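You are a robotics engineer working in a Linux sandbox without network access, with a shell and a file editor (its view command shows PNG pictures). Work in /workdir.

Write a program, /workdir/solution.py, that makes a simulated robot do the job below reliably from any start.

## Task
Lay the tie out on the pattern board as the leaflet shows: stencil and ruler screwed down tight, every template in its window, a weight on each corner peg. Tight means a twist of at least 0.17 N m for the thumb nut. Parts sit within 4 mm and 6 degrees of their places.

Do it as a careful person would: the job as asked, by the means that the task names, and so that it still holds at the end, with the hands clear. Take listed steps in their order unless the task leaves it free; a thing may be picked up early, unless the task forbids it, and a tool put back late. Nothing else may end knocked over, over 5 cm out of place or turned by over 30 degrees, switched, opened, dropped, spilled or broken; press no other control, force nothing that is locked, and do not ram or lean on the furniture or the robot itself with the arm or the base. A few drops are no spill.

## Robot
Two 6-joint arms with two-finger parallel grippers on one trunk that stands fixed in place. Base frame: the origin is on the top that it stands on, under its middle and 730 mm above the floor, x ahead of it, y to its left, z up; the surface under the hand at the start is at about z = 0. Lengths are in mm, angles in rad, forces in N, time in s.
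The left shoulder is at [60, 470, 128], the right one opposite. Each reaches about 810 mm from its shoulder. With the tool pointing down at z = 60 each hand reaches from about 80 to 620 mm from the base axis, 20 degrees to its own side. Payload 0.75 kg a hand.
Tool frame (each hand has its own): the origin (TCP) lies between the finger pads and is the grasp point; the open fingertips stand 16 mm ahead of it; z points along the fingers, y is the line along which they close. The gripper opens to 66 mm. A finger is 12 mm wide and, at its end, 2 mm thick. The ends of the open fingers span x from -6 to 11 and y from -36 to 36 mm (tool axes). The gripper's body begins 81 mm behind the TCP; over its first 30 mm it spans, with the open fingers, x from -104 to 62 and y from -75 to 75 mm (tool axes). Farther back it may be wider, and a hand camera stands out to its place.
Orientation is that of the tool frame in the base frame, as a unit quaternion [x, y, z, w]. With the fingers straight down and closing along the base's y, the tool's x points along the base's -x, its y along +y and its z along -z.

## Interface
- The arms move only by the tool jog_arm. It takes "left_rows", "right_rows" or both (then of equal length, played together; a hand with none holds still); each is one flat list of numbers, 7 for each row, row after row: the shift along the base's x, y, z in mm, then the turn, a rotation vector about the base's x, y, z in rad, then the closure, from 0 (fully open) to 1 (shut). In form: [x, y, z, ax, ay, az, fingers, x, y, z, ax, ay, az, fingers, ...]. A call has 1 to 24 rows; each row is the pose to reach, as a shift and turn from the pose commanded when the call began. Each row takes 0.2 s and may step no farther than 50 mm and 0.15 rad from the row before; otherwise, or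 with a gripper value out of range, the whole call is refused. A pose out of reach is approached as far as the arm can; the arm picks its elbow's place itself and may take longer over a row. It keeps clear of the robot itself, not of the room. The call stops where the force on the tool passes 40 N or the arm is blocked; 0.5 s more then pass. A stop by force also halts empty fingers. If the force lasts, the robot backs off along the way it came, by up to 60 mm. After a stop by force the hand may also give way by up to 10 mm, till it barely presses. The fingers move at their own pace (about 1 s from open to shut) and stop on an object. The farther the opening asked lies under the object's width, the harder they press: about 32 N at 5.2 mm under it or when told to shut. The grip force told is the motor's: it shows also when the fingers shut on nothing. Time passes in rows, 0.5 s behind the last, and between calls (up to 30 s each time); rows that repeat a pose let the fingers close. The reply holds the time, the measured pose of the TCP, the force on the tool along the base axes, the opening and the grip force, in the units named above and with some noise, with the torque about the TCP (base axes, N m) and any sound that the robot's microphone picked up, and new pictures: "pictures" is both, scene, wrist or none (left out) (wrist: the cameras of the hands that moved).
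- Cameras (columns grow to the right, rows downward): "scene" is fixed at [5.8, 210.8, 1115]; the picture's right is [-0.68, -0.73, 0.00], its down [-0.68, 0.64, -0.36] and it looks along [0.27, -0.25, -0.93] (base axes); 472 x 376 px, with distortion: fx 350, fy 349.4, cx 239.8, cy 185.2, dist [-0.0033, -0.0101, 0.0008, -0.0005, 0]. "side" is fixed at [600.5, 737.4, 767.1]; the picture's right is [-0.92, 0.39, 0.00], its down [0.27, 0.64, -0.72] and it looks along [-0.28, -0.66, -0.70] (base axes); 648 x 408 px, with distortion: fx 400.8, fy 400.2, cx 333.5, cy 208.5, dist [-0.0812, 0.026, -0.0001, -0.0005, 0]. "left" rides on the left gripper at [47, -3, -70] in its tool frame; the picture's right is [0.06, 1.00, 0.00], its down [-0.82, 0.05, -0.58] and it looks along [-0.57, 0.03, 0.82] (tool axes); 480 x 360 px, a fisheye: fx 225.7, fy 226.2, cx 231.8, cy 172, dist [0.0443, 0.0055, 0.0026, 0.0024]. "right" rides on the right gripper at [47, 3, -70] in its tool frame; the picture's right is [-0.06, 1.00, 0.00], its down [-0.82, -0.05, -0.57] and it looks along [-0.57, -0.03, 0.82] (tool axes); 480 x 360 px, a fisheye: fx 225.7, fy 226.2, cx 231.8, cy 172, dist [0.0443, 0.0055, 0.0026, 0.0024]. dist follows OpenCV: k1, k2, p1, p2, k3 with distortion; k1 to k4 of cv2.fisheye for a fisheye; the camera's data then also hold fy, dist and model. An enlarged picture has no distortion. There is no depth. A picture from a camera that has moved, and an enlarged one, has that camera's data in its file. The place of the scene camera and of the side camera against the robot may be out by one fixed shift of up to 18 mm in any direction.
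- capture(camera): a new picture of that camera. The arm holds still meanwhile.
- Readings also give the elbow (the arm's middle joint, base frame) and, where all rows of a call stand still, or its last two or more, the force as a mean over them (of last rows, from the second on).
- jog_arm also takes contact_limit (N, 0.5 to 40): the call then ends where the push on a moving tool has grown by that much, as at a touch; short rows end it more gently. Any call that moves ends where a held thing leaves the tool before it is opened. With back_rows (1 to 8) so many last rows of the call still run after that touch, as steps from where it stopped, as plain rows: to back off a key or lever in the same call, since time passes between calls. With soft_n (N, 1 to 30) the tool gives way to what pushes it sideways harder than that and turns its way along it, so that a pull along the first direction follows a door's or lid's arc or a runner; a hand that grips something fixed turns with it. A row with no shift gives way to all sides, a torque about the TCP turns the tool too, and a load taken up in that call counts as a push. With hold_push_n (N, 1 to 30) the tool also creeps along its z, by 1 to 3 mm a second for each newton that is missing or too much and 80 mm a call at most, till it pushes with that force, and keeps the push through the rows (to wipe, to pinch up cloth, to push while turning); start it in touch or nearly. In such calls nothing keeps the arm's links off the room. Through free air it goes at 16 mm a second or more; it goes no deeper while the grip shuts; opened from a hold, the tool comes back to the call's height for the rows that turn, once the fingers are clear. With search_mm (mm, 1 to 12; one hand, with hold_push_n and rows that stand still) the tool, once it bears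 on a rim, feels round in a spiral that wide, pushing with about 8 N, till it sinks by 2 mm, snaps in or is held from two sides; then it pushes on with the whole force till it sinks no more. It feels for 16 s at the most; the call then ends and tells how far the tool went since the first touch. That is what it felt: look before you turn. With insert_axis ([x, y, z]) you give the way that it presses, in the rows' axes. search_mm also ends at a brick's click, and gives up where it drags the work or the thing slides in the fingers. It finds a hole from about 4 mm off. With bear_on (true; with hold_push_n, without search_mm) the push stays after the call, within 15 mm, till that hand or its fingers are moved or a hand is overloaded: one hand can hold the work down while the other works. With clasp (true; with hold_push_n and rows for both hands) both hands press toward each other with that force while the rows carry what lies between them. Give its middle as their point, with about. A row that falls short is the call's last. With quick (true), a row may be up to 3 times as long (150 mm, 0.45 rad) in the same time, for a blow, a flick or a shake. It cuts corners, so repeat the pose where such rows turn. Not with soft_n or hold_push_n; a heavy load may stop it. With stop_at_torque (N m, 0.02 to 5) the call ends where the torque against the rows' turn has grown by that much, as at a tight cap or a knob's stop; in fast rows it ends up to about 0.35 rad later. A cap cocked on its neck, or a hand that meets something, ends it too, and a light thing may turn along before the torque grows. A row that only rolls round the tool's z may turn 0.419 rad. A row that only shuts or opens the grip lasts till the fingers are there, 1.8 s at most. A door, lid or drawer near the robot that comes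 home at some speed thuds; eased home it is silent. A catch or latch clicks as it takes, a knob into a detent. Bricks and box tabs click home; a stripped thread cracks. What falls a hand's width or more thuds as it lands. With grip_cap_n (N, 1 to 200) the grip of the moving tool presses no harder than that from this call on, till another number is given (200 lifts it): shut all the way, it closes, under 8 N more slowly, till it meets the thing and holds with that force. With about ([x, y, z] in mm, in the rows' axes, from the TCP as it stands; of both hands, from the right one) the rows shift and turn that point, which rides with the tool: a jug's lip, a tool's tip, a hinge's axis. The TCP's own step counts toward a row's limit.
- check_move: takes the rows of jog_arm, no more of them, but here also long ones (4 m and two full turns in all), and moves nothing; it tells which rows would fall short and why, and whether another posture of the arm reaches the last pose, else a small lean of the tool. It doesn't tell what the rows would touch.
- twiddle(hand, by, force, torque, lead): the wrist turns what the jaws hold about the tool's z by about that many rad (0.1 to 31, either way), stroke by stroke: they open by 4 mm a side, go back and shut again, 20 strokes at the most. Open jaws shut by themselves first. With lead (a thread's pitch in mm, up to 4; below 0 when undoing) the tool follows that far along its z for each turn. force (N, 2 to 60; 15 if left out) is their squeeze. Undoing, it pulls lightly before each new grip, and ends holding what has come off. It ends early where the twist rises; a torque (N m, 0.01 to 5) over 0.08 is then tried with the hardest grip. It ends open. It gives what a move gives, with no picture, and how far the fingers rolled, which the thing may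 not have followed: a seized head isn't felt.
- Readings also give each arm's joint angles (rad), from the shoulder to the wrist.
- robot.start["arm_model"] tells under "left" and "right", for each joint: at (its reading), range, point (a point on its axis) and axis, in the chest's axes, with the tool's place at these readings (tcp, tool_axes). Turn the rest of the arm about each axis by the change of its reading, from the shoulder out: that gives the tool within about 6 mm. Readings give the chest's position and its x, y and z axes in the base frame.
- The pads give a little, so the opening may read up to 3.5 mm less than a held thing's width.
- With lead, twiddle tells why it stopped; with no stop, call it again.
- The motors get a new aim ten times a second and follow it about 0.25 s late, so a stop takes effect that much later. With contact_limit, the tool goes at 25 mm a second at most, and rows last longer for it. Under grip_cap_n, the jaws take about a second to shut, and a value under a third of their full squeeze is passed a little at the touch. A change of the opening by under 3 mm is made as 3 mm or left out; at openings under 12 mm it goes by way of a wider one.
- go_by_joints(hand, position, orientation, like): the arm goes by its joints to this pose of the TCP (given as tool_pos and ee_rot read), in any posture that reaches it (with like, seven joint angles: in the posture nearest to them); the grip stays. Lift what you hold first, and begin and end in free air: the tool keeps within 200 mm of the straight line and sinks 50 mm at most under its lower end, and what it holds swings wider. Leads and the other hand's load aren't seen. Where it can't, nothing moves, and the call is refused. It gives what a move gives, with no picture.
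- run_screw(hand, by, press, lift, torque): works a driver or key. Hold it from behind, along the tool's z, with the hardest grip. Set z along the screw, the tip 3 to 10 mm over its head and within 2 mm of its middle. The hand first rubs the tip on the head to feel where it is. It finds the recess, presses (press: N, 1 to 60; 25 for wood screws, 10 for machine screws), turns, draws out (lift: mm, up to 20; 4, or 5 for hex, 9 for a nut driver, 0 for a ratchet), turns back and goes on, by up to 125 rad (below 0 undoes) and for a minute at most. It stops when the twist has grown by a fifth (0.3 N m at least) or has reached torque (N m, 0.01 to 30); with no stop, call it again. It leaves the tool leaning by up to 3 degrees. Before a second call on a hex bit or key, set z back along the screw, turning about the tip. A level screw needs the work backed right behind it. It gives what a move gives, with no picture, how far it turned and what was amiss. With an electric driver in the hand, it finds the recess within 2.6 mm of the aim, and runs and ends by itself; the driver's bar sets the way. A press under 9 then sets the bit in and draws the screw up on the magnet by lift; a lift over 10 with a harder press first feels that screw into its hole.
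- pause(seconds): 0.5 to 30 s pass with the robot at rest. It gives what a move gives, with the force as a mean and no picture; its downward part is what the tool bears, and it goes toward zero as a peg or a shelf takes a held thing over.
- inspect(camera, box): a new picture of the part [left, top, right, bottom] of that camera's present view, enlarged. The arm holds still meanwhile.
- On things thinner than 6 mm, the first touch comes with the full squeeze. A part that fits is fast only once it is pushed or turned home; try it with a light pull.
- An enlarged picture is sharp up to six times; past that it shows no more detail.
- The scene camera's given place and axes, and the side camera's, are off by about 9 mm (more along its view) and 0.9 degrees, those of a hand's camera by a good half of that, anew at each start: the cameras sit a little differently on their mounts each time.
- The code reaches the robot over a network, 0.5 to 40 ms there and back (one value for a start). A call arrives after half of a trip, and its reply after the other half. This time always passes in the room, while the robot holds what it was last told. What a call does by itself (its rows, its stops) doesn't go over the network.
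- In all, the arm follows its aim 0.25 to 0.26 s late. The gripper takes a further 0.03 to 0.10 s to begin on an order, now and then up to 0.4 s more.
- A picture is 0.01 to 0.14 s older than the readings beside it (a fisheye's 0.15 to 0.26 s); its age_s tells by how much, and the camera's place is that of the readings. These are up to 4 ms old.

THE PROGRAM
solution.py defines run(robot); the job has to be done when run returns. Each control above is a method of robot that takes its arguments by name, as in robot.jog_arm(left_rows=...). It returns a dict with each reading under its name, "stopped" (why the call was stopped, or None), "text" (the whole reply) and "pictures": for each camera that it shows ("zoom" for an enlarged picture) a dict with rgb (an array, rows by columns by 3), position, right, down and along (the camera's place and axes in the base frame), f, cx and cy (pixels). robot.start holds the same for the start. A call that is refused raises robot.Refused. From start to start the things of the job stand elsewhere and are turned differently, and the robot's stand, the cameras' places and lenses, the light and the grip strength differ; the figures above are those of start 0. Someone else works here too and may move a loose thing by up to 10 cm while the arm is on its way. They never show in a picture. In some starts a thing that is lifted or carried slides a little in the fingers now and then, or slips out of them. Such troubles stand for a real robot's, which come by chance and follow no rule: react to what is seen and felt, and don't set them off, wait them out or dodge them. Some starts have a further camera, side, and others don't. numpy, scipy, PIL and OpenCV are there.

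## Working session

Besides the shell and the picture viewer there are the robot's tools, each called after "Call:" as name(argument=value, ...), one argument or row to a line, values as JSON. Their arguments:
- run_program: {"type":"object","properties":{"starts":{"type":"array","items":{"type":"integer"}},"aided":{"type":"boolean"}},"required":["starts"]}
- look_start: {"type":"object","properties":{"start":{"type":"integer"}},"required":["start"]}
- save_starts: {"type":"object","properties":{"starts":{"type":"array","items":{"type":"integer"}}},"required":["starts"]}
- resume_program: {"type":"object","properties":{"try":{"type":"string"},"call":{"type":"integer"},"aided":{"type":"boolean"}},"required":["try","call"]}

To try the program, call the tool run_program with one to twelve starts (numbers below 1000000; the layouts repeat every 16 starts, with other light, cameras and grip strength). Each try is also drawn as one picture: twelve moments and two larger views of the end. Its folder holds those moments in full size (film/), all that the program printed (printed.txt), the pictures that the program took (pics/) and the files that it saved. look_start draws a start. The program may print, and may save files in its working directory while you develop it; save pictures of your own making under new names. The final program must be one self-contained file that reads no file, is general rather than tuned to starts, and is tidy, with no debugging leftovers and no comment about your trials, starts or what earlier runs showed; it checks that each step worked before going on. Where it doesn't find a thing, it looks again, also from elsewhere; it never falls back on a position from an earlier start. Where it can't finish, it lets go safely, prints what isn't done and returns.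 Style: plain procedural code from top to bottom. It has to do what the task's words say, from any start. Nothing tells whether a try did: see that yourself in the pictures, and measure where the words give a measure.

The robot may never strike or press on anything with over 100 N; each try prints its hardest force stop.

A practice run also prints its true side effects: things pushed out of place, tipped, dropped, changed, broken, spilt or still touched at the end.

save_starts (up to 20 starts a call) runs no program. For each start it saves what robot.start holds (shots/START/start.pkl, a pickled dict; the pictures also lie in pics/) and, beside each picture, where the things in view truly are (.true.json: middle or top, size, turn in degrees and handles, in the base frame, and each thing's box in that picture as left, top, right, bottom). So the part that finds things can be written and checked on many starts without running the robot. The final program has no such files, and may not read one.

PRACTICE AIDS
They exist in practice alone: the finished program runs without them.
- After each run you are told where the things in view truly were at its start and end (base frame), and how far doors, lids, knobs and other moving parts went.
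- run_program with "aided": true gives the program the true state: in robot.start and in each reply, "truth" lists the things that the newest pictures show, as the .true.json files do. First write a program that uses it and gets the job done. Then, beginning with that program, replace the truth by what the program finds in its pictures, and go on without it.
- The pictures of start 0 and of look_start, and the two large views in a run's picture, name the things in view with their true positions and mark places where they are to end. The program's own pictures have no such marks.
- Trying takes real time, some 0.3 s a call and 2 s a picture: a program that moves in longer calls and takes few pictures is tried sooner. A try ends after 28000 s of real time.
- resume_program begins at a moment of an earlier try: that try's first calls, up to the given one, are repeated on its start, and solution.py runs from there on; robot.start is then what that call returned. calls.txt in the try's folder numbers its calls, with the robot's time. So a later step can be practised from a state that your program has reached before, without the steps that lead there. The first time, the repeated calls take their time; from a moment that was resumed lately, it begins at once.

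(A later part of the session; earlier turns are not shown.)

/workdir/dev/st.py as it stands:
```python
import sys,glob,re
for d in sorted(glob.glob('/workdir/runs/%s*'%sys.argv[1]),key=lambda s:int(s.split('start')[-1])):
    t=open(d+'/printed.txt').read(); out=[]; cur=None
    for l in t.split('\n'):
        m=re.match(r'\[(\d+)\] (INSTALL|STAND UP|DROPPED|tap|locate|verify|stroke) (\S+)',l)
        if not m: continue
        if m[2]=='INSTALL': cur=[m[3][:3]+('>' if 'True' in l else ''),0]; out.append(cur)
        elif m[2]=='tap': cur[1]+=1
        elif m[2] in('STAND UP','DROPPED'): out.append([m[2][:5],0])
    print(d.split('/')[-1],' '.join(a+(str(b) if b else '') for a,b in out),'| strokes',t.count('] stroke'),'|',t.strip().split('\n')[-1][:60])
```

```bash
cd /workdir; cat dev/p5_fit.py dev/p6_run.py dev/z_log.py
```

```text
# ---------------------------------------------------------------- fitting parts

ENTRY = dict({colour: 6.0 for colour in WINDOWS}, stencil=STUD_HIGH, ruler=STUD_HIGH - STENCIL_THICK,
             nut=STUD_HIGH - NUT_SEAT, weight=PEG_HIGH)
CHAIN = ('red', 'blue', 'yellow', 'purple', 'orange')
SHOVE = {'blue': 0.0, 'orange': -1.5, 'purple': -2.3}  # along the tie, to leave room for the pieces to come
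NUT_ROOM = 38.0
RELAYS = [(140, 0, 0), (130, 70, 0), (130, -70, 0), (100, 0, 0)]
ROLL, TIGHT = 2.7, 0.2  # half of a stroke's turn; the least twist to ask for, with a margin


def lever(arm):
    return norm((arm.pose[:3, 3] - arm.shoulder)[:2])


def offset(arm, goal):
    return (arm.pose @ arm.hold - goal)[:3, 3]


def press(arm, goal, level, stray):
    """Lowers the held part by the shoulder alone, which disturbs its place least, to this level over its goal.

    Ends early where the part bears on something or strays so far that it would miss.
    """
    aim = arm.angles + SHOULDER * play(arm)
    for _ in range(9):
        aim = aim + SHOULDER * 3 / lever(arm)
        reply = jog(arm, [aim])
        x, y, z = offset(arm, goal)
        dbg('    press',offset(arm,goal),reply[arm.hand+'_ft_force'])
        if z < level or z > 4.5 and np.hypot(x, y) > stray or reply['stopped'] or reply[arm.hand + '_ft_force'][2] > 3.8:
            break


def slide_down(arm, goal, level):
    """Lowers a part that has caught on its studs or peg, in stages. Tells whether it followed."""
    aside = offset(arm, goal)[:2]
    for height in [*np.arange(offset(arm, goal)[2] - 6, level + 2, -7), level]:
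        move(arm, frame([*aside, height]) @ goal @ inv(arm.hold), 4)
        dbg('down',height,offset(arm,goal))
        if offset(arm, goal)[2] > max(height, 2) + 4:
            return False
    return True


def target(job, part):
    """A part's goal on the board; for a piece of the tie, midway between its neighbours as they lie."""
    shifts = [(other.seat - other.goal)[1, 3] for other in job.parts if other.done and other.kind in CHAIN and part.kind in CHAIN
              and abs(CHAIN.index(other.kind) - CHAIN.index(part.kind)) == 1]
    return frame(EY * sum(shifts) / 2) @ part.goal


def insert(job, arm, part):
    """Brings the held part over its place and taps till it sinks in, then lets go. Tells whether it did."""
    entry, inlay = ENTRY[part.kind], part.kind in WINDOWS
    goal = easiest(job, arm, part.kind, job.board @ target(job, part), inv(arm.hold))[1]
    seat = inv(job.board) @ goal
    within = (1.5, 1.5, 4, 1.5) if part.kind == 'weight' else (0.6, 1.3, 4 if part.kind == 'nut' else 0.4, 1.2)
    travel(job, arm, above(goal @ inv(arm.hold), entry + 12))
    for tap in range(9):
        view = look(arm)
        measure_hold(arm)
        board = follow_board(job, view, part, arm.pose @ arm.hold)
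        goal = board @ seat
        aside = frame(np.r_[job.random.normal(size=2) * 0.5 * (tap > 2), entry])
        angles = solved(arm, aside @ goal @ inv(arm.hold), arm.angles + arm.offsets)
        start = chain(arm, angles - SHOULDER * (4.5 if inlay else 2.5) / lever(arm))[0]
        n=len(LOG)  # dev
        move(arm, start, 6)
        settle(arm, start, within)
        dbg('tap',tap,len(LOG)-n,offset(arm,goal),np.degrees(turn_of(inv(goal)@arm.pose@arm.hold)))
        press(arm, goal, 0.5 if inlay else entry - 3.5, 2.2 if inlay else 4)
        depth = offset(arm, goal)[2]
        if depth < min(1.5 + 0.25 * tap, 2.8) if inlay else depth < entry - 2.5 and slide_down(arm, goal, 6 if part.kind == 'nut' else -2):
            break
        move(arm, above(arm.pose, entry + 4.5 - offset(arm, goal)[2]), 6)
    else:
        return False
    if part.kind in SHOVE:
        move(arm, frame(offset(arm, board @ frame(EY * SHOVE[part.kind]) @ part.goal) * [-1, -1, 0]) @ arm.pose)
        dbg('shoved',(inv(board@part.goal)@arm.pose@arm.hold)[:3,3])
    let_go(arm, 6 if part.kind == 'ruler' else 10)
    return True


def roll(arm, to, step, **options):
    """Turns the last joint alone, so that the tool stays in its place."""
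    count = int(abs(to - arm.aim[5]) / step) + 1
    return jog(arm, [np.r_[arm.aim[:5], angle] for angle in np.linspace(arm.aim[5], to, count + 1)[1:]], **options)


def sight_nut(job, arm, part):
    """Measures a nut on its stud; the board is taken to have gone along with it. Tells whether it was made out."""
    view = look(arm, carried(part.pose, EZ * NUT_HIGH), 22)
    for shift, slack in ((1.5, 3), (4, None)):
        found = measured(view, 'nut', part.pose, (shift, shift, 1.5), (0.1, 0.1, 9), slack)
        dbg('  nut',found['share'],(found['pose']-job.board@part.goal)[:3,3],[(t['centre'],t['yaw'],t['tilt']) for t in TRUTH.get('now',[]) if t['name']=='thumb nut' and norm((t['centre']-part.pose[:3,3])[:2])<30])
        if found['share'] > 0.5:
            part.pose = flat(*found['pose'][:3, 3])
            job.board = frame((part.pose - job.board @ part.goal)[:3, 3] * [1, 1, 0]) @ job.board
            return True
    return False


def screw_down(job, arm, part):
    """Runs a nut down its stud stroke by stroke, then tightens it with the hardest grip. Tells whether it is tight."""
    seat = (job.board @ part.goal)[2, 3]
    level, part.pose = seat + 3.5 + TIP, flat(*part.pose[:3, 3])
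    seated, hard_strokes, confirmed, unseen = False, 0, 0, 0
    make_way(job, arm)
    for stroke in range(26):
        start = ROLL - 0.8 * ((hard_strokes + unseen) % 4) * (seated or unseen > 0)
        if stroke == 0 or arm.adrift and not seated:
            rise(arm, level + 30)
            travel(job, arm, pointing(*part.pose[:2, 3], level + 30, bearing(arm, part.pose[:3, 3]) + start))
            fix_command(arm)
        if abs(arm.opening - NUT_ROOM) > 3:
            set_fingers(arm, NUT_ROOM)
        roll(arm, start, 0.4)
        unseen = 0 if sight_nut(job, arm, part) else unseen + 1
        if unseen == 3:
            break
        if unseen:
            continue
        tool = pointing(*part.pose[:2, 3], level, yaw_of(arm.pose @ DOWN))
        if miss(arm, tool)[1] > 9:
            move(arm, tool, 6)
        n=len(LOG)  # dev
        settle(arm, tool, (1.0, 1.5, 9, 1.2))
        set_fingers(arm, 0, grip_cap_n=200 if seated else 14)
        dbg('  shut',len(LOG)-n,arm.opening,(arm.pose-tool)[:3,3],miss(arm,tool)[3])
        if seated:
            reply = roll(arm, arm.aim[5] - 0.4, 0.03, stop_at_torque=max(TIGHT, TIGHT + 0.04 - 0.015 * hard_strokes))
        else:
            reply = roll(arm, -ROLL, 0.4 if part.pose[2, 3] > seat + 1.7 else 0.16, stop_at_torque=0.1)
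        dbg('stroke',seated,(arm.pose-tool)[:3,3],miss(arm,tool)[3],arm.angles[5],arm.opening,reply[arm.hand+'_grasp_force'],reply[arm.hand+'_wrist_torque'][2],(reply['stopped'] or '')[:50],reply.get('sound') or '')
        twisted = 'torque' in (reply['stopped'] or '')
        hard_strokes, confirmed = hard_strokes + seated, confirmed + (seated and twisted)
        seated = twisted or seated and (confirmed > 0 or reply[arm.hand + '_wrist_torque'][2] > 0.08)
        set_fingers(arm, NUT_ROOM)
        if confirmed == 2:
            break
    rise(arm, level + 25)
    if unseen:
        seek(job, arm, part)
    return confirmed == 2


def in_place(job, arm, part):
    """Tells whether the hand's camera sees the part lie in its place, and notes how."""
    view, goal = look(arm), job.board @ part.goal
    close = view if RADIUS_OF[part.kind] > 100 else close_up(arm, part.kind, carried(goal, EZ * 5), 12)
    board = follow_board(job, view, part, goal)
    close, goal = behind(close, assembly(job), board), board @ part.goal
    seated = measured(close, part.kind, goal, (1.2, 1.2, 0.3), (0.3, 0.3, 1), 3)
    found = likelier(seated, measured(close, part.kind, goal, 2, 4))
    off = inv(goal) @ found['pose']
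    dbg('verify',part.kind,found is seated,seated['merit'],found['share'],found['count'],found['merit'],off[:3,3],np.degrees(turn_of(off)),truth_of(job,part))
    if found['share'] < 0.52 or norm(off[:3, 3]) > 3.2 or tilt_of(off) > 0.05:
        return False
    if part.kind in WINDOWS:
        part.seat = part.goal @ flat(*off[:2, 3], 0, yaw_of(off))
    return True


def verify(job, arm, part):
    """Checks a part's place from where the hand is, and if that fails from other sides."""
    make_way(job, arm)
    rise(arm, 105)
    place = (job.board @ part.goal)[:3, 3]
    way = bearing(arm, place)
    stands = [pointing(*(place - turn(EZ * way) @ EX * 25)[:2], 110, way + spin) for spin in (0, 1.4, -1.4)]
    part.done = False
    part.done = norm((arm.pose[:3, 3] - place)[:2]) < 65 and in_place(job, arm, part)
    for stand in stands:
        if not part.done and strain(job, arm, stand) < np.inf:
            travel(job, arm, stand)
            part.done = in_place(job, arm, part)
    if part.done:
        part.pose = job.board @ part.seat
    else:
        seek(job, arm, part)


def stand_up(job, part):
    """Takes a fallen nut with the hand leaning one way, and sets it down with the hand leaning the other way."""
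    tilt = tilt_of(part.pose)
    cost, arm, grip, width = cheapest((taking(job, arm, part, part.pose, grip, width) + 8 * max(0.6, tilt_of(grip @ DOWN)), arm, grip, width)
                                      for arm in job.arms for grip, width in grips('nut', tilt))
    dbg('STAND UP',arm.hand,cost,np.degrees(tilt),np.degrees(tilt_of(part.pose@grip@DOWN)))
    if cost < np.inf and pick(job, arm, part, grip, width):
        place = free_spot(job, part, [carried(job.board, (x, arm.side * y, MAT_TOP - BOARD_TOP)) for x, y in ((0, 290), (-50, 340), (60, 260))])
        left = max(0, tilt_of(grip @ DOWN) - 0.68)
        pose = frame(place, turn(-EY * left))
        set_down(job, arm, easiest(job, arm, 'nut', above(pose, MAT_TOP - lowest('nut', pose)), inv(arm.hold))[1])
        seek(job, arm, part)


def put_back(job, arm):
    """Sets the held part down where it came from, or beside the board if it came from there."""
    part = arm.held
    pose = part.pose
    if pose[2, 3] > BOARD_TOP - 3 and RADIUS_OF[part.kind] < 100:
        pose = flat(*free_spot(job, part, RELAYS), yaw_of(pose))
    set_down(job, arm, pose)


def bring(job, part):
    """One step toward a part's place: stands it up, hands it over by way of the table, fits it or screws it down."""
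    goal = job.board @ part.goal
    if part.kind == 'nut' and norm((part.pose - goal)[:2, 3]) < 11 and tilt_of(part.pose) < 0.5:
        arm, part.pose = arm_beside(job, goal), frame((*goal[:2, 3], part.pose[2, 3]))
        if screw_down(job, arm, part):
            verify(job, arm, part)
        return
    if part.kind == 'nut' and tilt_of(part.pose) > 0.3:
        stand_up(job, part)
        return
    takers = [arm_beside(job, goal)] if part.kind == 'nut' else job.arms
    plan, relay = best_grip(job, takers, part, part.pose, goal), None
    if plan[0] > 3:
        place = free_spot(job, part, RELAYS)
        stops = [flat(*place, yaw) for yaw in np.arange(1 if part.kind in ROUND else 8) * np.pi / 4]
        firsts = [best_grip(job, job.arms, part, part.pose, stop) for stop in stops]
        cost, first, stop = cheapest((first[0] + best_grip(job, takers, part, stop, goal)[0], first, stop)
                                     for first, stop in zip(firsts, stops))
        if cost < plan[0] - 0.5:
            plan, relay = first, stop
    cost, arm, grip, width = plan
    dbg('INSTALL',part.kind,arm and arm.hand,cost,relay is not None,width,arm and np.degrees(tilt_of(grip@DOWN)))
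    if cost == np.inf:
        part.pose = None
    elif pick(job, arm, part, grip, width):
        if relay is not None:
            set_down(job, arm, easiest(job, arm, part.kind, relay, inv(arm.hold))[1])
            return
        if not insert(job, arm, part):
            job.failed.append(part.pose @ grip)
            put_back(job, arm)
        elif part.kind != 'nut':
            verify(job, arm, part)
        for other in job.parts:
            if other.done and other is not part and {part.kind, other.kind} <= set(WINDOWS) and norm(other.goal - part.goal) < 50:
                verify(job, arm, other)


def advance(job, part):
    """Takes the nearest part of the right kind one step toward this place."""
    kin = [other for other in job.parts if other.kind == part.kind and not other.done]
    if all(other.pose is None for other in kin):
        survey(job, job.arms)
        return
    nearest = cheapest((norm((other.pose - job.board @ part.goal)[:3, 3]), other) for other in kin if other.pose is not None)[1]
    part.pose, nearest.pose = nearest.pose, part.pose
    try:
        bring(job, part)
    except Dropped:
        arm = next(arm for arm in job.arms if arm.held)
        dbg('DROPPED',part.kind,arm.pose[:3,3])
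        arm.held = None
        seek(job, arm, part)


def review(job):
    """Looks once more at every part that lies loose on the board."""
    for arm in job.arms:
        for part in job.parts[4:]:
            if arm is arm_beside(job, job.board @ part.goal):
                verify(job, arm, part)


# ---------------------------------------------------------------- the job

def work(job):
    """Does the leaflet's steps in their order, and stops at the first that can't be done."""
    while part := next((part for part in job.parts if not part.done), None):
        if part.tries == 0: checkpoint('p%d'%[p is part for p in job.parts].index(True),job)  # dev
        part.tries += 1
        if part.tries > 14:
            return
        advance(job, part)
        if all(part.done for part in job.parts):
            review(job)


def lay_out(job):
    for arm in job.arms:
        rest(arm)
    if not find_board(job):
        print('The pattern board was not found.')
        return
    for arm in job.arms:
        if not (calibrate(job, arm) or calibrate(job, arm)):
            print('The', arm.hand, 'arm could not be calibrated.')
            return
    survey(job, job.arms)
    work(job)


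def withdraw(job, arm):
    """Puts down whatever the hand still holds, and takes it clear of the table."""
    try:
        if arm.held:
            put_back(job, arm)
    except Dropped:
        arm.held = None
    rise(arm, 130)
    set_fingers(arm, WIDEST)
    rest(arm)


def run(robot):
    job = new_job(robot)
    try:
        lay_out(job)
    except robot.Refused as refusal:
        print('The robot refused a move:', refusal)
    for arm in sorted(job.arms, key=lambda arm: arm.side * arm.pose[1, 3]):
        withdraw(job, arm)
    missing = [part.kind + ' template' * (part.kind in WINDOWS) for part in job.parts if not part.done]
    print('Not in place: ' + ', '.join(missing) if missing else 'The tie is laid out.')


# ---- dev harness
import pickle as _pk, traceback as _tb
LOG=[]; TRUTH={}; TAG=['']
class Proxy:
    def __init__(s,robot):
        s._r=robot; s.Refused=robot.Refused; s.start=robot.start; s._rec('start',{},robot.start)
    def _rec(s,name,kw,r):
        q=dict(r); q['pictures']={c:dict(p,rgb=cv2.imencode('.png',p['rgb'],[cv2.IMWRITE_PNG_COMPRESSION,1])[1]) for c,p in (r.get('pictures') or {}).items()} if not type(s._r).__name__=='Replay' else {}
        LOG.append(dict(name=name,kw=kw,r=q,tag=TAG[0]))
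        if r.get('truth'): TRUTH['now']=r['truth']
        if r.get('stopped') and 'as much as was asked' not in r['stopped']: print('  [%d] STOPPED'%(len(LOG)-1),r['stopped'][:150])
        for l in r['text'].split('\n'):
            if name=='jog_arm' and ('reach' in l or 'short' in l or 'sound' in l or 'heard' in l): print('  [%d]'%(len(LOG)-1),l[:200])
    def __getattr__(s,name):
        def f(**kw):
            try: r=getattr(s._r,name)(**kw)
            except s._r.Refused as e:
                LOG.append(dict(name=name,kw=kw,r=None,tag=str(e))); print('REFUSED',name,e); raise
            s._rec(name,kw,r); return r
        return f
def dbg(*a):
    print('[%d]'%(len(LOG)-1),*[np.round(x,2) if isinstance(x,(np.ndarray,float)) else x for x in a])
def checkpoint(name,job):
    rs=[(o,o.robot) for o in job.arms+[job]]
    for o,r in rs: o.robot=None
    _pk.dump((len(LOG)-1+BASE[0],job),open('cp_%s.pkl'%name,'wb')); print('checkpoint',name,len(LOG)-1+BASE[0])
    for o,r in rs: o.robot=r
BASE=[0]
def restore(robot,path):
    import glob
    n,job=_pk.load(open(sorted(glob.glob('/workdir/runs/'+path+'.pkl'))[-1],'rb')); BASE[0]=n; job.robot=robot
    for a in job.arms:
        a.robot=robot; p=a.pose; note(a,robot.start); print('restored',a.hand,np.round(np.abs(p-a.pose).max(),2))
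    return job
VIEWS=[]
_look=look
def look(arm,*a,**k):
    v=_look(arm,*a,**k); VIEWS.append(dict(i=len(LOG)-1,tag=TAG[0],hand=arm.hand,eye=v['eye'],mount=arm.mount,opening=arm.opening,white=arm.white,pose=arm.pose,fits=[])); v['log']=VIEWS[-1]; return v
_fit=fit
def fit(view,shape,pose,*a,**k):
    f=_fit(view,shape,pose,*a,**k)
    if 'log' in view: view['log']['fits'].append(([n for n in SHAPES if SHAPES[n]['point'] is shape['point']],pose,f['pose'],f['share'],f['merit'],f['count'])); view['log']['blockers']=[dict(hulls=b['hulls'],plates=[(p[0],None,p[2]) for p in b['plates']]) for b in view['blockers']]
    return f
_run=run
def run(robot):
    np.set_printoptions(suppress=True,precision=2,linewidth=200)
    try: _run(Proxy(robot))
    except Exception: print(_tb.format_exc())
    if not type(robot).__name__=='Replay': _pk.dump(LOG,open('log.pkl','wb')); _pk.dump(VIEWS,open('views.pkl','wb'))

def truth_of(job,part):
    NAME={'red':'knot','blue':'upper','yellow':'middle','purple':'lower','orange':'tip','teal':'collar','pink':'collar'}
    g=(job.board@part.goal)[:3,3]
    t=sorted([t for t in TRUTH.get('now',[]) if NAME.get(part.kind,part.kind) in t['name']],key=lambda t:norm(np.array(t['centre'])-g))
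    return 'TRUE z %.0f tilt %.0f'%(t[0]['centre'][2],t[0]['tilt']) if t else ''
```

```bash
cd /workdir; python3 dev/st.py 025
```

```text
025_start1 ste1 rul2 nut1 nut> nut6 blu> blu1 red> red2 ora2 pur3 yel1 tea> tea1 pin> pin2 wei1 wei1 wei> wei1 wei1 | strokes 20 | The tie is laid out.
025_start2 ste1 rul1 STAND STAND nut1 nut> nut2 blu2 red> red2 ora2 pur pur pur pur1 yel2 tea> tea2 pin2 wei1 wei1 wei> wei1 wei1 | strokes 22 | The tie is laid out.
025_start3 ste1 rul9 rul1 nut1 nut> nut1 blu1 red> red1 ora ora ora2 pur1 yel3 tea> tea1 pin2 wei1 wei1 wei> wei1 wei1 | strokes 25 | The tie is laid out.
025_start4 ste1 rul6 rul1 nut1 nut> nut1 blu5 red> red2 ora1 pur1 yel1 tea> tea4 pin> pin6 wei1 wei1 wei> wei1 wei1 | strokes 133 | The tie is laid out.
025_start5 ste1 rul2 nut1 nut> nut4 blu1 red> red2 ora1 pur2 yel2 tea> tea2 pin1 wei1 wei1 wei> wei1 wei1 | strokes 20 | The tie is laid out.
025_start6 ste1 rul9 rul1 nut1 nut> nut1 blu> blu1 red> red1 ora1 pur1 yel2 tea> tea2 pin2 wei1 wei1 wei> wei wei wei1 wei1 | strokes 48 | The tie is laid out.
025_start7 ste1 rul1 nut1 STAND nut> nut1 blu> blu1 red> red2 ora1 pur1 yel1 tea> tea1 pin> pin3 wei1 wei1 wei> wei1 wei1 | strokes 21 | The tie is laid out.
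025_start8 ste1 rul1 nut1 nut> nut1 blu1 red> red1 ora2 pur1 yel1 tea> tea tea> tea1 pin2 wei1 wei1 wei> wei1 wei1 | strokes 28 | The tie is laid out.
025_start9 ste1 rul3 rul6 rul1 nut1 nut> nut> nut1 blu2 red> red2 ora1 pur1 yel1 tea> tea2 pin> pin1 wei1 wei1 wei> wei1 wei1 | strokes 23 | The tie is laid out.
025_start10 ste1 rul1 nut1 nut> nut1 blu1 blu1 red> red DROPP red3 ora1 pur1 yel2 tea> tea2 pin2 wei1 wei1 wei> wei1 wei1 | strokes 21 | The tie is laid out.
025_start11 ste1 rul2 nut2 nut> nut1 blu1 red> red3 ora2 pur1 yel1 tea> tea1 pin2 wei1 wei DROPP wei DROPP wei1 wei> wei1 wei1 | strokes 21 | The tie is laid out.
025_start12 ste1 rul1 nut1 nut> nut1 blu2 red> red1 ora2 pur1 yel1 tea> tea1 pin1 wei1 wei1 wei> wei1 wei1 | strokes 21 | The tie is laid out.
```

```bash
cd /workdir; for s in 3 4 9; do echo == $s; awk '/checkpoint p1 /,/checkpoint p2 /' runs/025_start$s/printed.txt | cut -c1-170 | head -90; done
```

```text
== 3
checkpoint p1 154
[154] INSTALL ruler right 0.88 False 45 0.0
[161] locate ruler 0.68 333 0.61 [230.74 -77.58  17.07] [ -0.24 -54.03   7.83] 0.03
[163] at grip [0.37 0.06 0.   0.26]
[164] closed 44.2 [0.98 1.37 0.33 0.28]
[171] hold 0.61 216 0.51 [1.65 0.25 0.01] [-0.38  0.7  -0.15]
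[171] sighted 0.83 294 [-1.19 -0.79 -0.97] [0.   0.33 0.03]
[176] tap 0 5 [-0.47  0.38 20.07] [0.42 0.27 0.01]
[177]     press [-0.9   0.12 18.05] [-1.9, -3.2, 0.6]
[178]     press [-1.21 -0.01 16.84] [-2.5, -3.2, 1.1]
[179]     press [-1.15 -0.59 13.5 ] [-1.5, -4.1, 1.3]
[180] down 7.5 [-0.21 -0.28  8.42]
[181] down 0.5 [1.09 0.65 7.07]
[184] hold 0.6 214 0.5 [-0.02  0.25 -0.27] [-0.39  7.49  0.08]
[184] sighted 0.85 325 [ 0.32  0.23 -0.41] [ 0.09  0.25 -0.09]
[188] tap 1 4 [ 0.13 -0.02 18.98] [-0.33 -0.52  0.1 ]
[189]     press [ 0.55  0.5  17.39] [-0.6, -1.5, 0.4]
[190]     press [ 0.54 -0.27 15.95] [-1.4, -0.7, 2.7]
[191]     press [-0.45 -1.41 11.95] [-1.3, -2.0, 2.6]
[192] down 5.95 [-0.51 -0.51  6.94]
[193] down -2 [0.34 1.7  6.81]
[196] hold 0.6 218 0.48 [-0.07  0.24 -0.43] [-0.48 14.73  0.13]
[196] sighted 0.85 311 [-0.07  0.21 -0.33] [0.01 0.3  0.03]
[200] tap 2 4 [ 0.48 -0.13 19.28] [ 0.29 -0.38 -0.01]
[201]     press [ 0.68 -0.37 17.85] [-0.1, 0.6, 0.5]
[202]     press [ 0.14 -1.04 15.59] [-1.2, -1.3, 2.9]
[203]     press [-0.59 -1.28 13.15] [-0.6, -1.2, 1.9]
[204] down 7.15 [-1.35 -1.62  7.48]
[205] down 0.15 [-0.8   0.08  6.95]
[208] hold 0.6 218 0.46 [-0.46  0.24 -0.57] [-0.57 21.16  0.15]
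[208] sighted 0.86 304 [1.16 0.42 0.29] [ 0.01  0.19 -0.13]
[216] tap 3 8 [ 0.23 -0.52 19.57] [ 0.1  -0.2   0.18]
[217]     press [ 0.51 -0.13 18.34] [-0.1, -1.3, 0.7]
[218]     press [ 0.53 -0.15 16.43] [-1.2, -0.1, 2.9]
[219]     press [-0.01 -0.6  13.76] [-0.9, -1.7, 2.4]
[220]     press [ 0.69 -0.3  12.45] [0.4, -0.1, 3.1]
[221] down 6.45 [0.8  0.26 9.03]
[222] down -2 [2.05 2.96 6.33]
[225] hold 0.07 30 0.05 [-0.25  0.07 -1.09] [-0.03  0.8   0.16]
[225] sighted 0.87 275 [-0.93  0.27 -0.22] [0.1  0.46 0.28]
[232] tap 4 7 [ 0.54  0.64 19.29] [ 0.32 -0.16 -0.06]
[233]     press [ 0.63  0.92 17.05] [-1.7, -1.1, -1.0]
[234]     press [ 0.66  1.34 16.17] [-0.9, -0.2, 0.8]
[235]     press [ 0.84  0.77 13.09] [-0.5, 0.0, 0.6]
[236] down 7.09 [2.12 1.57 8.48]
[237] down 0.09 [2.87 3.15 6.57]
[240] hold 0.08 32 0.05 [-0.39  0.13 -0.91] [-0.03  1.09  0.19]
[240] sighted 0.86 268 [0.03 0.34 0.09] [ 0.03  0.34 -0.01]
[246] tap 5 6 [-0.55  0.27 19.13] [0.31 0.35 0.03]
[247]     press [ 0.1   1.51 18.68] [0.0, 0.0, -0.1]
[248]     press [-1.08  1.16 15.7 ] [0.4, 0.7, 0.8]
[249]     press [-1.72 -0.04 10.48] [-1.1, -0.8, -0.1]
[250] down 4.48 [0.26 0.11 6.37]
[251] down -2 [0.73 1.61 6.49]
[254] hold 0.06 26 0.05 [-0.21  0.16 -1.68] [-0.03  0.67  0.28]
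[254] sighted 0.87 282 [ 0.08 -0.17 -0.18] [ 0.17  0.36 -0.02]
[258] tap 6 4 [ 0.59  0.59 19.91] [ 0.26 -0.71  0.02]
[259]     press [-0.02  0.38 18.79] [-1.0, -2.5, -0.4]
[260]     press [-0.28 -0.73 14.16] [-2.2, -1.9, -0.6]
[261]     press [-0.2  -0.77 11.01] [-0.8, -0.9, 0.3]
[262] down 5.01 [-0.37  1.11  8.28]
[263] down -2 [0.92 4.04 6.53]
[266] hold 0.08 31 0.05 [-0.05  0.33 -1.21] [-0.06  1.87 -0.13]
[266] sighted 0.86 272 [-0.11 -0.05 -0.24] [0.07 0.42 0.01]
[269] tap 7 3 [ 0.63  0.89 19.81] [ 0.13 -0.5  -0.1 ]
[270]     press [ 0.82  0.64 16.85] [-1.7, 0.0, -0.8]
[271]     press [-0.69 -1.1  10.78] [-1.6, -1.8, 0.3]
[272] down 4.78 [-0.99  0.61  7.29]
[273] down -2 [-0.13  2.31  6.5 ]
[276] hold 0.07 28 0.05 [-0.34  0.28  0.53] [-0.09 -0.5   0.1 ]
[276] sighted 0.87 277 [ 0.28  0.12 -0.15] [ 0.11  0.34 -0.01]
[279] tap 8 3 [-0.17  0.39 18.85] [ 0.41 -0.26 -0.15]
[280]     press [-0.4  -0.27 16.48] [-0.7, -0.9, 0.1]
[281]     press [ 0.22 -0.09 14.16] [-0.3, 0.2, 0.4]
[282]     press [-1.25 -0.77 10.35] [-0.4, 0.2, -1.1]
[283] down 4.35 [ 0.27 -0.72  6.82]
[284] down -2 [0.62 2.22 6.66]
[290] hold 0.07 26 0.04 [ 0.17 -0.18 -0.73] [0.   2.69 0.08]
[292] set down [0.93 0.77 0.91]
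[295] INSTALL ruler right 1.53 False 45 0.0
[299] locate ruler 0.95 255 0.85 [232.02 -20.18  17.12] [ 0.49 56.89 -0.84] 0.06
[301] at grip [1.34 0.39 0.18 0.14]
[302] closed 44.2 [0.63 0.39 0.34 0.14]
[309] hold 0.92 327 0.78 [2.02 0.23 0.03] [-0.28  0.4  -0.14]
[309] sighted 0.81 288 [-0.35 -1.11 -0.41] [ 0.07  0.28 -0.14]
[313] tap 0 4 [-0.15 -0.06 19.33] [-0.36 -0.64  0.1 ]
[314]     press [ 0.22 -0.55 15.69] [-0.5, -1.1, 0.1]
[315]     press [-1.1  -0.29 12.46] [-1.4, -3.0, -0.4]
[316] down 6.46 [-1.05 -0.37  3.9 ]
[317] down -2 [-0.49  0.61  1.31]
== 4
checkpoint p1 164
[164] INSTALL ruler right 0.91 False 45 0.0
[172] locate ruler 0.61 297 0.5 [227.59 -82.87  16.89] [ -1.36 -70.34   7.55] 0.02
[174] at grip [1.25 0.48 0.18 0.18]
[175] closed 44.2 [0.85 0.12 0.18 0.17]
[182] hold 0.44 138 0.26 [-0.02  0.14  0.14] [-0.25  0.15  0.54]
[182] sighted 0.83 210 [-1.36  0.17 -1.3 ] [ 0.1  -0.13 -0.09]
[186] tap 0 4 [-0.18 -0.13 19.22] [-0.22 -0.05 -0.01]
[187]     press [ 0.29 -0.15 17.62] [-1.5, -2.1, 0.5]
[188]     press [-0.12 -0.52 15.25] [-1.6, -3.3, 1.8]
[189]     press [-0.29 -1.   12.76] [-1.9, -2.8, 1.3]
[190] down 6.76 [ 0.08 -0.36  9.58]
[191] down -2 [-0.23  0.15  6.61]
[194] hold 0.45 143 0.27 [-0.33  0.15 -0.02] [-0.18  7.53  0.37]
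[194] sighted 0.84 230 [-0.05  0.1  -0.98] [ 0.15 -0.15  0.04]
[203] tap 1 9 [-0.65  1.25 19.02] [0.54 0.28 0.21]
[204]     press [-0.87  0.68 16.44] [-2.3, -3.9, 1.2]
[205]     press [-0.82  1.21 15.02] [-0.9, -1.3, 2.8]
[206]     press [-1.14  0.84 11.84] [-1.3, -1.8, 1.9]
[207] down 5.84 [-0.16  1.08  7.04]
[208] down -2 [0.7  2.49 6.23]
[211] hold 0.26 84 0.17 [ 0.11 -0.45  2.11] [-0.3   6.08 -1.52]
[211] sighted 0.84 204 [ 0.09  0.67 -1.22] [ 0.22 -0.26 -0.  ]
[220] tap 2 9 [ 0.57 -0.24 19.05] [-0.03 -0.25  0.16]
[221]     press [ 0.6  -0.66 18.96] [-0.4, -0.9, 0.2]
[222]     press [ 0.65 -0.61 16.06] [0.4, -0.7, 0.6]
[223]     press [ 0.42 -0.53 14.07] [0.5, 0.3, 0.4]
[224]     press [ 0.09 -0.7  11.48] [0.4, 0.8, 0.7]
[225] down 5.48 [-0.27 -0.06  6.62]
[226] down -2 [0.47 1.57 6.5 ]
[229] hold 0.27 86 0.17 [-0.2  -0.26  0.96] [-0.3  7.4 -1.2]
[229] sighted 0.82 192 [ 0.08 -0.16 -1.2 ] [ 0.22 -0.19 -0.07]
[233] tap 3 4 [-0.2  -0.53 20.71] [ 0.22 -0.4   0.07]
[234]     press [-0.6  -1.33 17.32] [-1.7, -2.5, -1.0]
[235]     press [-0.57 -0.57 15.81] [-0.3, 1.0, 0.1]
[236]     press [-0.91 -1.41 12.14] [-0.6, -0.8, 0.2]
[237] down 6.14 [-1.36 -1.46  6.41]
[238] down -2 [-0.84  0.39  6.48]
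[241] hold 0.26 84 0.17 [ 0.03 -0.38  1.55] [-0.33  6.3  -1.5 ]
[241] sighted 0.85 212 [-0.19  0.22 -1.17] [ 0.2  -0.23  0.08]
[244] tap 4 3 [ 0.11  0.54 18.47] [ 0.25 -0.19 -0.08]
[245]     press [-0.26  0.22 13.88] [-0.1, -0.8, 0.7]
[246]     press [-0.84 -0.46 11.09] [-1.9, -1.6, 0.3]
[247] down 5.09 [-0.46  0.31  6.25]
[248] down -2 [-0.33  1.59  6.12]
[251] hold 0.26 85 0.17 [-0.   -0.5   2.07] [-0.27  5.7  -1.63]
[251] sighted 0.83 203 [ 0.19 -0.11 -0.83] [ 0.18 -0.24 -0.  ]
[255] tap 5 4 [-0.35  0.83 20.32] [ 0.57 -0.35  0.  ]
[256]     press [-0.95  0.13 17.22] [0.0, -1.4, 0.0]
[257]     press [-1.52 -1.03 11.86] [-1.0, -2.6, 0.3]
[258] down 5.86 [-1.5  -0.97  8.85]
[259] down -2 [-0.05  1.14  5.78]
[264] sighted 0.8 331 [ 0.27 -0.59 -0.5 ] [ 0.03 -0.04 -0.01]
[264] verify ruler False 0.24 0.61 162 0.5 [-0.27  1.03  5.86] [-7.02 -0.12 -0.14] TRUE z 46 tilt 7
[266] sighted 0.81 502 [-0.08  0.15 -0.82] [-0.   -0.05  0.08]
[266] verify ruler False 0.2 0.72 251 0.48 [-0.1   1.17  6.13] [-7.07  0.57 -0.2 ] TRUE z 46 tilt 7
[268] sighted 0.65 241 [ 0.41 -1.07 -0.05] [ 0.08  0.13 -0.13]
[268] verify ruler False 0.3 0.99 221 0.63 [-0.8   1.    5.35] [-7.08 -1.02 -0.06] TRUE z 46 tilt 7
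[271] sighted 0.86 463 [ 0.05  0.35 -0.9 ] [-0.07  0.02 -0.03]
[271] verify ruler False 0.18 0.71 220 0.44 [-0.13  1.    5.6 ] [-6.84 -0.41 -0.16] TRUE z 46 tilt 7
[274] spot ruler [325.26 -36.97  38.8 ] 0.95 290 0.62 6.41 [329.1  -79.15  42.23]
[274] INSTALL ruler right 0.72 False 45 0.0
[277] locate ruler 0.93 310 0.78 [329.3  -81.05  42.99] [ 0.2  -1.89  0.76] 6.93
[280] at grip [0.23 0.74 0.08 0.65]
[281] closed 44.2 [0.1  0.83 0.41 0.58]
[288] hold 0.91 287 0.62 [-0.09  0.15  0.02] [-0.2   0.03 -0.21]
[288] sighted 0.81 212 [-0.91  0.52 -1.42] [ 0.2  -0.08  0.13]
[291] tap 0 3 [ 0.17  0.16 18.61] [0.13 0.32 0.01]
[292]     press [ 0.3   0.33 18.03] [-1.8, -2.7, 1.2]
[293]     press [-0.12 -1.28 11.49] [-3.4, -3.7, -0.7]
[294] down 5.49 [ 0.86 -0.78  4.92]
[295] down -2 [ 0.97 -0.94  1.52]
[300] sighted 0.76 312 [ 0.71 -0.13  0.26] [ 0.13 -0.05 -0.09]
[300] verify ruler True 0.79 0.94 311 0.79 [ 0.92 -0.51  0.09] [-0.03  0.02 -0.08] TRUE z 32 tilt 0
checkpoint p2 300
== 9
checkpoint p1 164
[164] INSTALL ruler left 0.0 False 45 0.0
[168] locate ruler 0.67 331 0.59 [232.73 -46.42  17.07] [  0.89 -54.07   7.75] 0.05
[170] at grip [0.51 0.75 0.01 0.26]
[171] closed 44.0 [0.07 0.56 0.02 0.12]
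[177] hold 0.59 201 0.39 [ 1.98  0.11 -0.1 ] [ 0.03  0.9  -0.03]
[177] sighted 0.88 264 [-0.28  0.83  0.36] [ 0.01  0.07 -0.07]
[181] tap 0 4 [ 0.16  0.16 20.09] [ 0.22 -0.41 -0.03]
[182]     press [-0.58 -0.09 18.49] [-2.4, 1.4, -0.2]
[183]     press [-0.17  0.35 16.31] [-2.4, 3.8, 1.0]
[184]     press [-0.51  1.8  12.87] [-2.2, 5.7, 1.1]
[185] down 6.87 [ 0.21  0.9  11.4 ]
[188] hold 0.55 192 0.39 [-0.12  0.11 -0.36] [0.14 4.37 0.04]
[188] sighted 0.88 281 [ 0.66 -0.85  0.27] [-0.15 -0.04 -0.12]
[189] tap 1 1 [ 0.63 -0.17 19.2 ] [-0.18 -0.19 -0.02]
[190]     press [ 0.39 -0.49 17.58] [-0.7, 1.2, 1.3]
[191]     press [ 0.11  0.85 15.42] [-1.8, 3.0, 2.2]
[192]     press [ 0.41  1.05 14.22] [-1.5, 0.8, 2.6]
[193]     press [-0.34  1.46 10.03] [-0.5, 2.6, 2.6]
[194] down 4.03 [0.46 1.09 7.02]
[195] down -2 [ 0.82 -0.97  6.79]
[198] hold 0.56 194 0.39 [ 0.16  0.1  -0.61] [ 0.2  11.33  0.08]
[198] sighted 0.9 273 [-0.02 -0.34  1.01] [-0.14 -0.08  0.14]
[203] tap 2 5 [ 0.13 -0.06 20.14] [-0.34  0.53 -0.03]
[204]     press [ 0.1  -1.01 19.53] [0.4, 0.0, 0.4]
[205]     press [ 0.08 -0.56 16.53] [-1.2, 1.5, 2.6]
[206]     press [-0.9   0.14 14.61] [-0.6, 0.5, 3.1]
[207]     press [-1.14 -0.04 12.01] [-0.3, 0.7, 2.6]
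[208] down 6.01 [-0.56 -0.23  7.29]
[209] down -2 [ 0.3  -2.51  5.91]
[214] sighted 0.86 347 [-0.4  -0.28  1.89] [-0.05  0.   -0.13]
[214] verify ruler False 0.31 0.66 221 0.58 [ 0.84 -1.15  6.92] [ 6.22 -0.17  0.22] TRUE z 44 tilt 6
[216] sighted 0.76 469 [0.19 1.58 0.44] [-0.04  0.    0.17]
[216] verify ruler False 0.26 0.75 323 0.5 [ 1.19 -2.55  5.99] [ 6.41 -0.33  0.37] TRUE z 44 tilt 6
[218] sighted 0.81 469 [ 0.94 -0.8  -0.25] [-0.01 -0.04  0.16]
[218] verify ruler False 0.21 0.78 267 0.46 [ 0.96 -0.93  5.51] [ 6.4  -1.72  0.3 ] TRUE z 44 tilt 6
[221] sighted 0.71 300 [-1.52 -0.68 -0.03] [-0.14  0.   -0.24]
[221] verify ruler False 0.32 0.94 273 0.65 [ 0.92 -1.49  6.6 ] [6.58 0.37 0.28] TRUE z 44 tilt 6
[224] spot ruler [331.95  37.98  38.8 ] 0.94 310 0.68 6.32 [335.    23.46  37.19]
[224] INSTALL ruler left 0.77 False 45 0.0
[228] locate ruler 0.91 330 0.78 [335.57  24.44  37.22] [0.56 0.97 0.03] 6.13
[236] at grip [2.27 2.02 0.19 1.19]
[237] closed 44.0 [6.82 1.93 0.61 1.32]
[245] hold 0.83 283 0.62 [ 0.26  0.1  -0.33] [-0.   -0.06 -0.8 ]
[245] sighted 0.85 256 [1.1  0.72 0.39] [ 0.11 -0.01  0.01]
[250] tap 0 5 [ 0.66 -0.76 20.83] [-0.59  0.   -0.14]
[251]     press [ 0.69 -1.39 20.19] [0.4, -1.0, 1.1]
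[252]     press [ 0.46 -0.6  16.92] [-1.1, 1.2, 1.5]
[253]     press [ 0.47 -0.62 13.88] [-0.6, 3.5, 1.4]
[254]     press [-0.34  0.99  8.94] [-3.2, 4.5, -0.3]
[255] down 2.94 [0.97 0.2  8.24]
[258] hold 0.86 293 0.63 [-0.19  0.12 -0.3 ] [ 0.15 -5.56 -0.36]
[258] sighted 0.86 237 [ 0.03 -0.2   0.73] [ 0.1  -0.02  0.  ]
[264] tap 1 6 [ 0.19 -0.96 19.69] [-0.44 -0.18 -0.08]
[265]     press [ 0.59  0.15 17.15] [-1.1, 3.5, -0.2]
[266]     press [ 0.9  -0.73 16.72] [0.0, -0.5, 1.8]
[267]     press [ 0.75 -0.72 15.31] [-1.2, 0.7, 0.7]
[268]     press [-0.32  1.34  9.22] [-3.1, 5.6, 0.3]
[269] down 3.22 [0.36 0.95 7.73]
[272] hold 0.85 293 0.62 [-0.42  0.13 -0.36] [  0.24 -11.18   0.  ]
[272] sighted 0.83 260 [ 0.01 -0.17  1.55] [0.01 0.03 0.01]
[275] tap 2 3 [-0.17  0.03 20.33] [-0.07 -0.08 -0.12]
[276]     press [ 0.01  0.09 16.67] [-0.5, -0.3, 0.2]
[277]     press [ 0.78 -0.12 13.89] [1.7, -3.6, 0.7]
[278]     press [-0.64 -0.18 12.86] [0.4, -1.8, 2.3]
[279] down 6.86 [ 0.   -0.9   9.56]
[280] down -2 [ 0.48 -1.42  6.99]
[283] hold 0.87 301 0.62 [-0.27  0.13 -0.49] [  0.22 -16.44   0.22]
[283] sighted 0.84 267 [-0.02  0.3   0.36] [ 0.02  0.02 -0.01]
[285] tap 3 2 [-1.93  2.83 19.18] [-0.45  0.27  0.13]
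[286]     press [-1.96  2.93 14.45] [-1.1, 1.4, 0.5]
[287]     press [-1.78  3.59  8.3 ] [2.6, -6.0, 5.3]
[288] down 2.3 [-1.12  3.41  8.03]
[291] hold 0.84 299 0.61 [-0.16  0.13 -0.8 ] [  0.31 -21.32   0.34]
[291] sighted 0.71 263 [ 0.13 -0.33  0.65] [ 0.01  0.08 -0.02]
[300] tap 4 9 [-11.79  15.38  12.84] [ 0.44 -1.08 -0.19]
[301]     press [-11.85  15.36  12.53] [-0.8, -0.9, 0.7]
[302] down 6.53 [-11.87  15.5    9.78]
[303] down -2 [-11.98  15.48   7.16]
[306] hold 0.42 148 0.28 [ 0.18 -0.41  4.14] [-0.13 -5.47  2.34]
[306] sighted 0.64 284 [-0.14  0.48  0.57] [ 0.16  0.1  -0.05]
[315] tap 5 9 [-1.45  0.62 18.56] [-0.31  1.76  0.05]
[316]     press [-0.92 -0.22 16.15] [0.6, -1.6, 2.5]
[317]     press [-2.1  -0.02 13.07] [-2.1, 4.3, 1.4]
[318] down 7.07 [-1.92 -1.37  8.17]
[319] down 0.07 [-1.18 -1.1   3.1 ]
[320] down -2 [-1.12 -1.07  2.98]
[325] sighted 0.64 314 [-0.2  -0.4   0.26] [-0.05 -0.06  0.01]
[325] verify ruler False 0.42 0.93 348 0.79 [-0.49 -1.97  7.57] [-6.13 -0.09  1.35] TRUE z 44 tilt 6
[327] sighted 0.74 463 [-0.15  1.52  0.88] [-0.16  0.08 -0.06]
```

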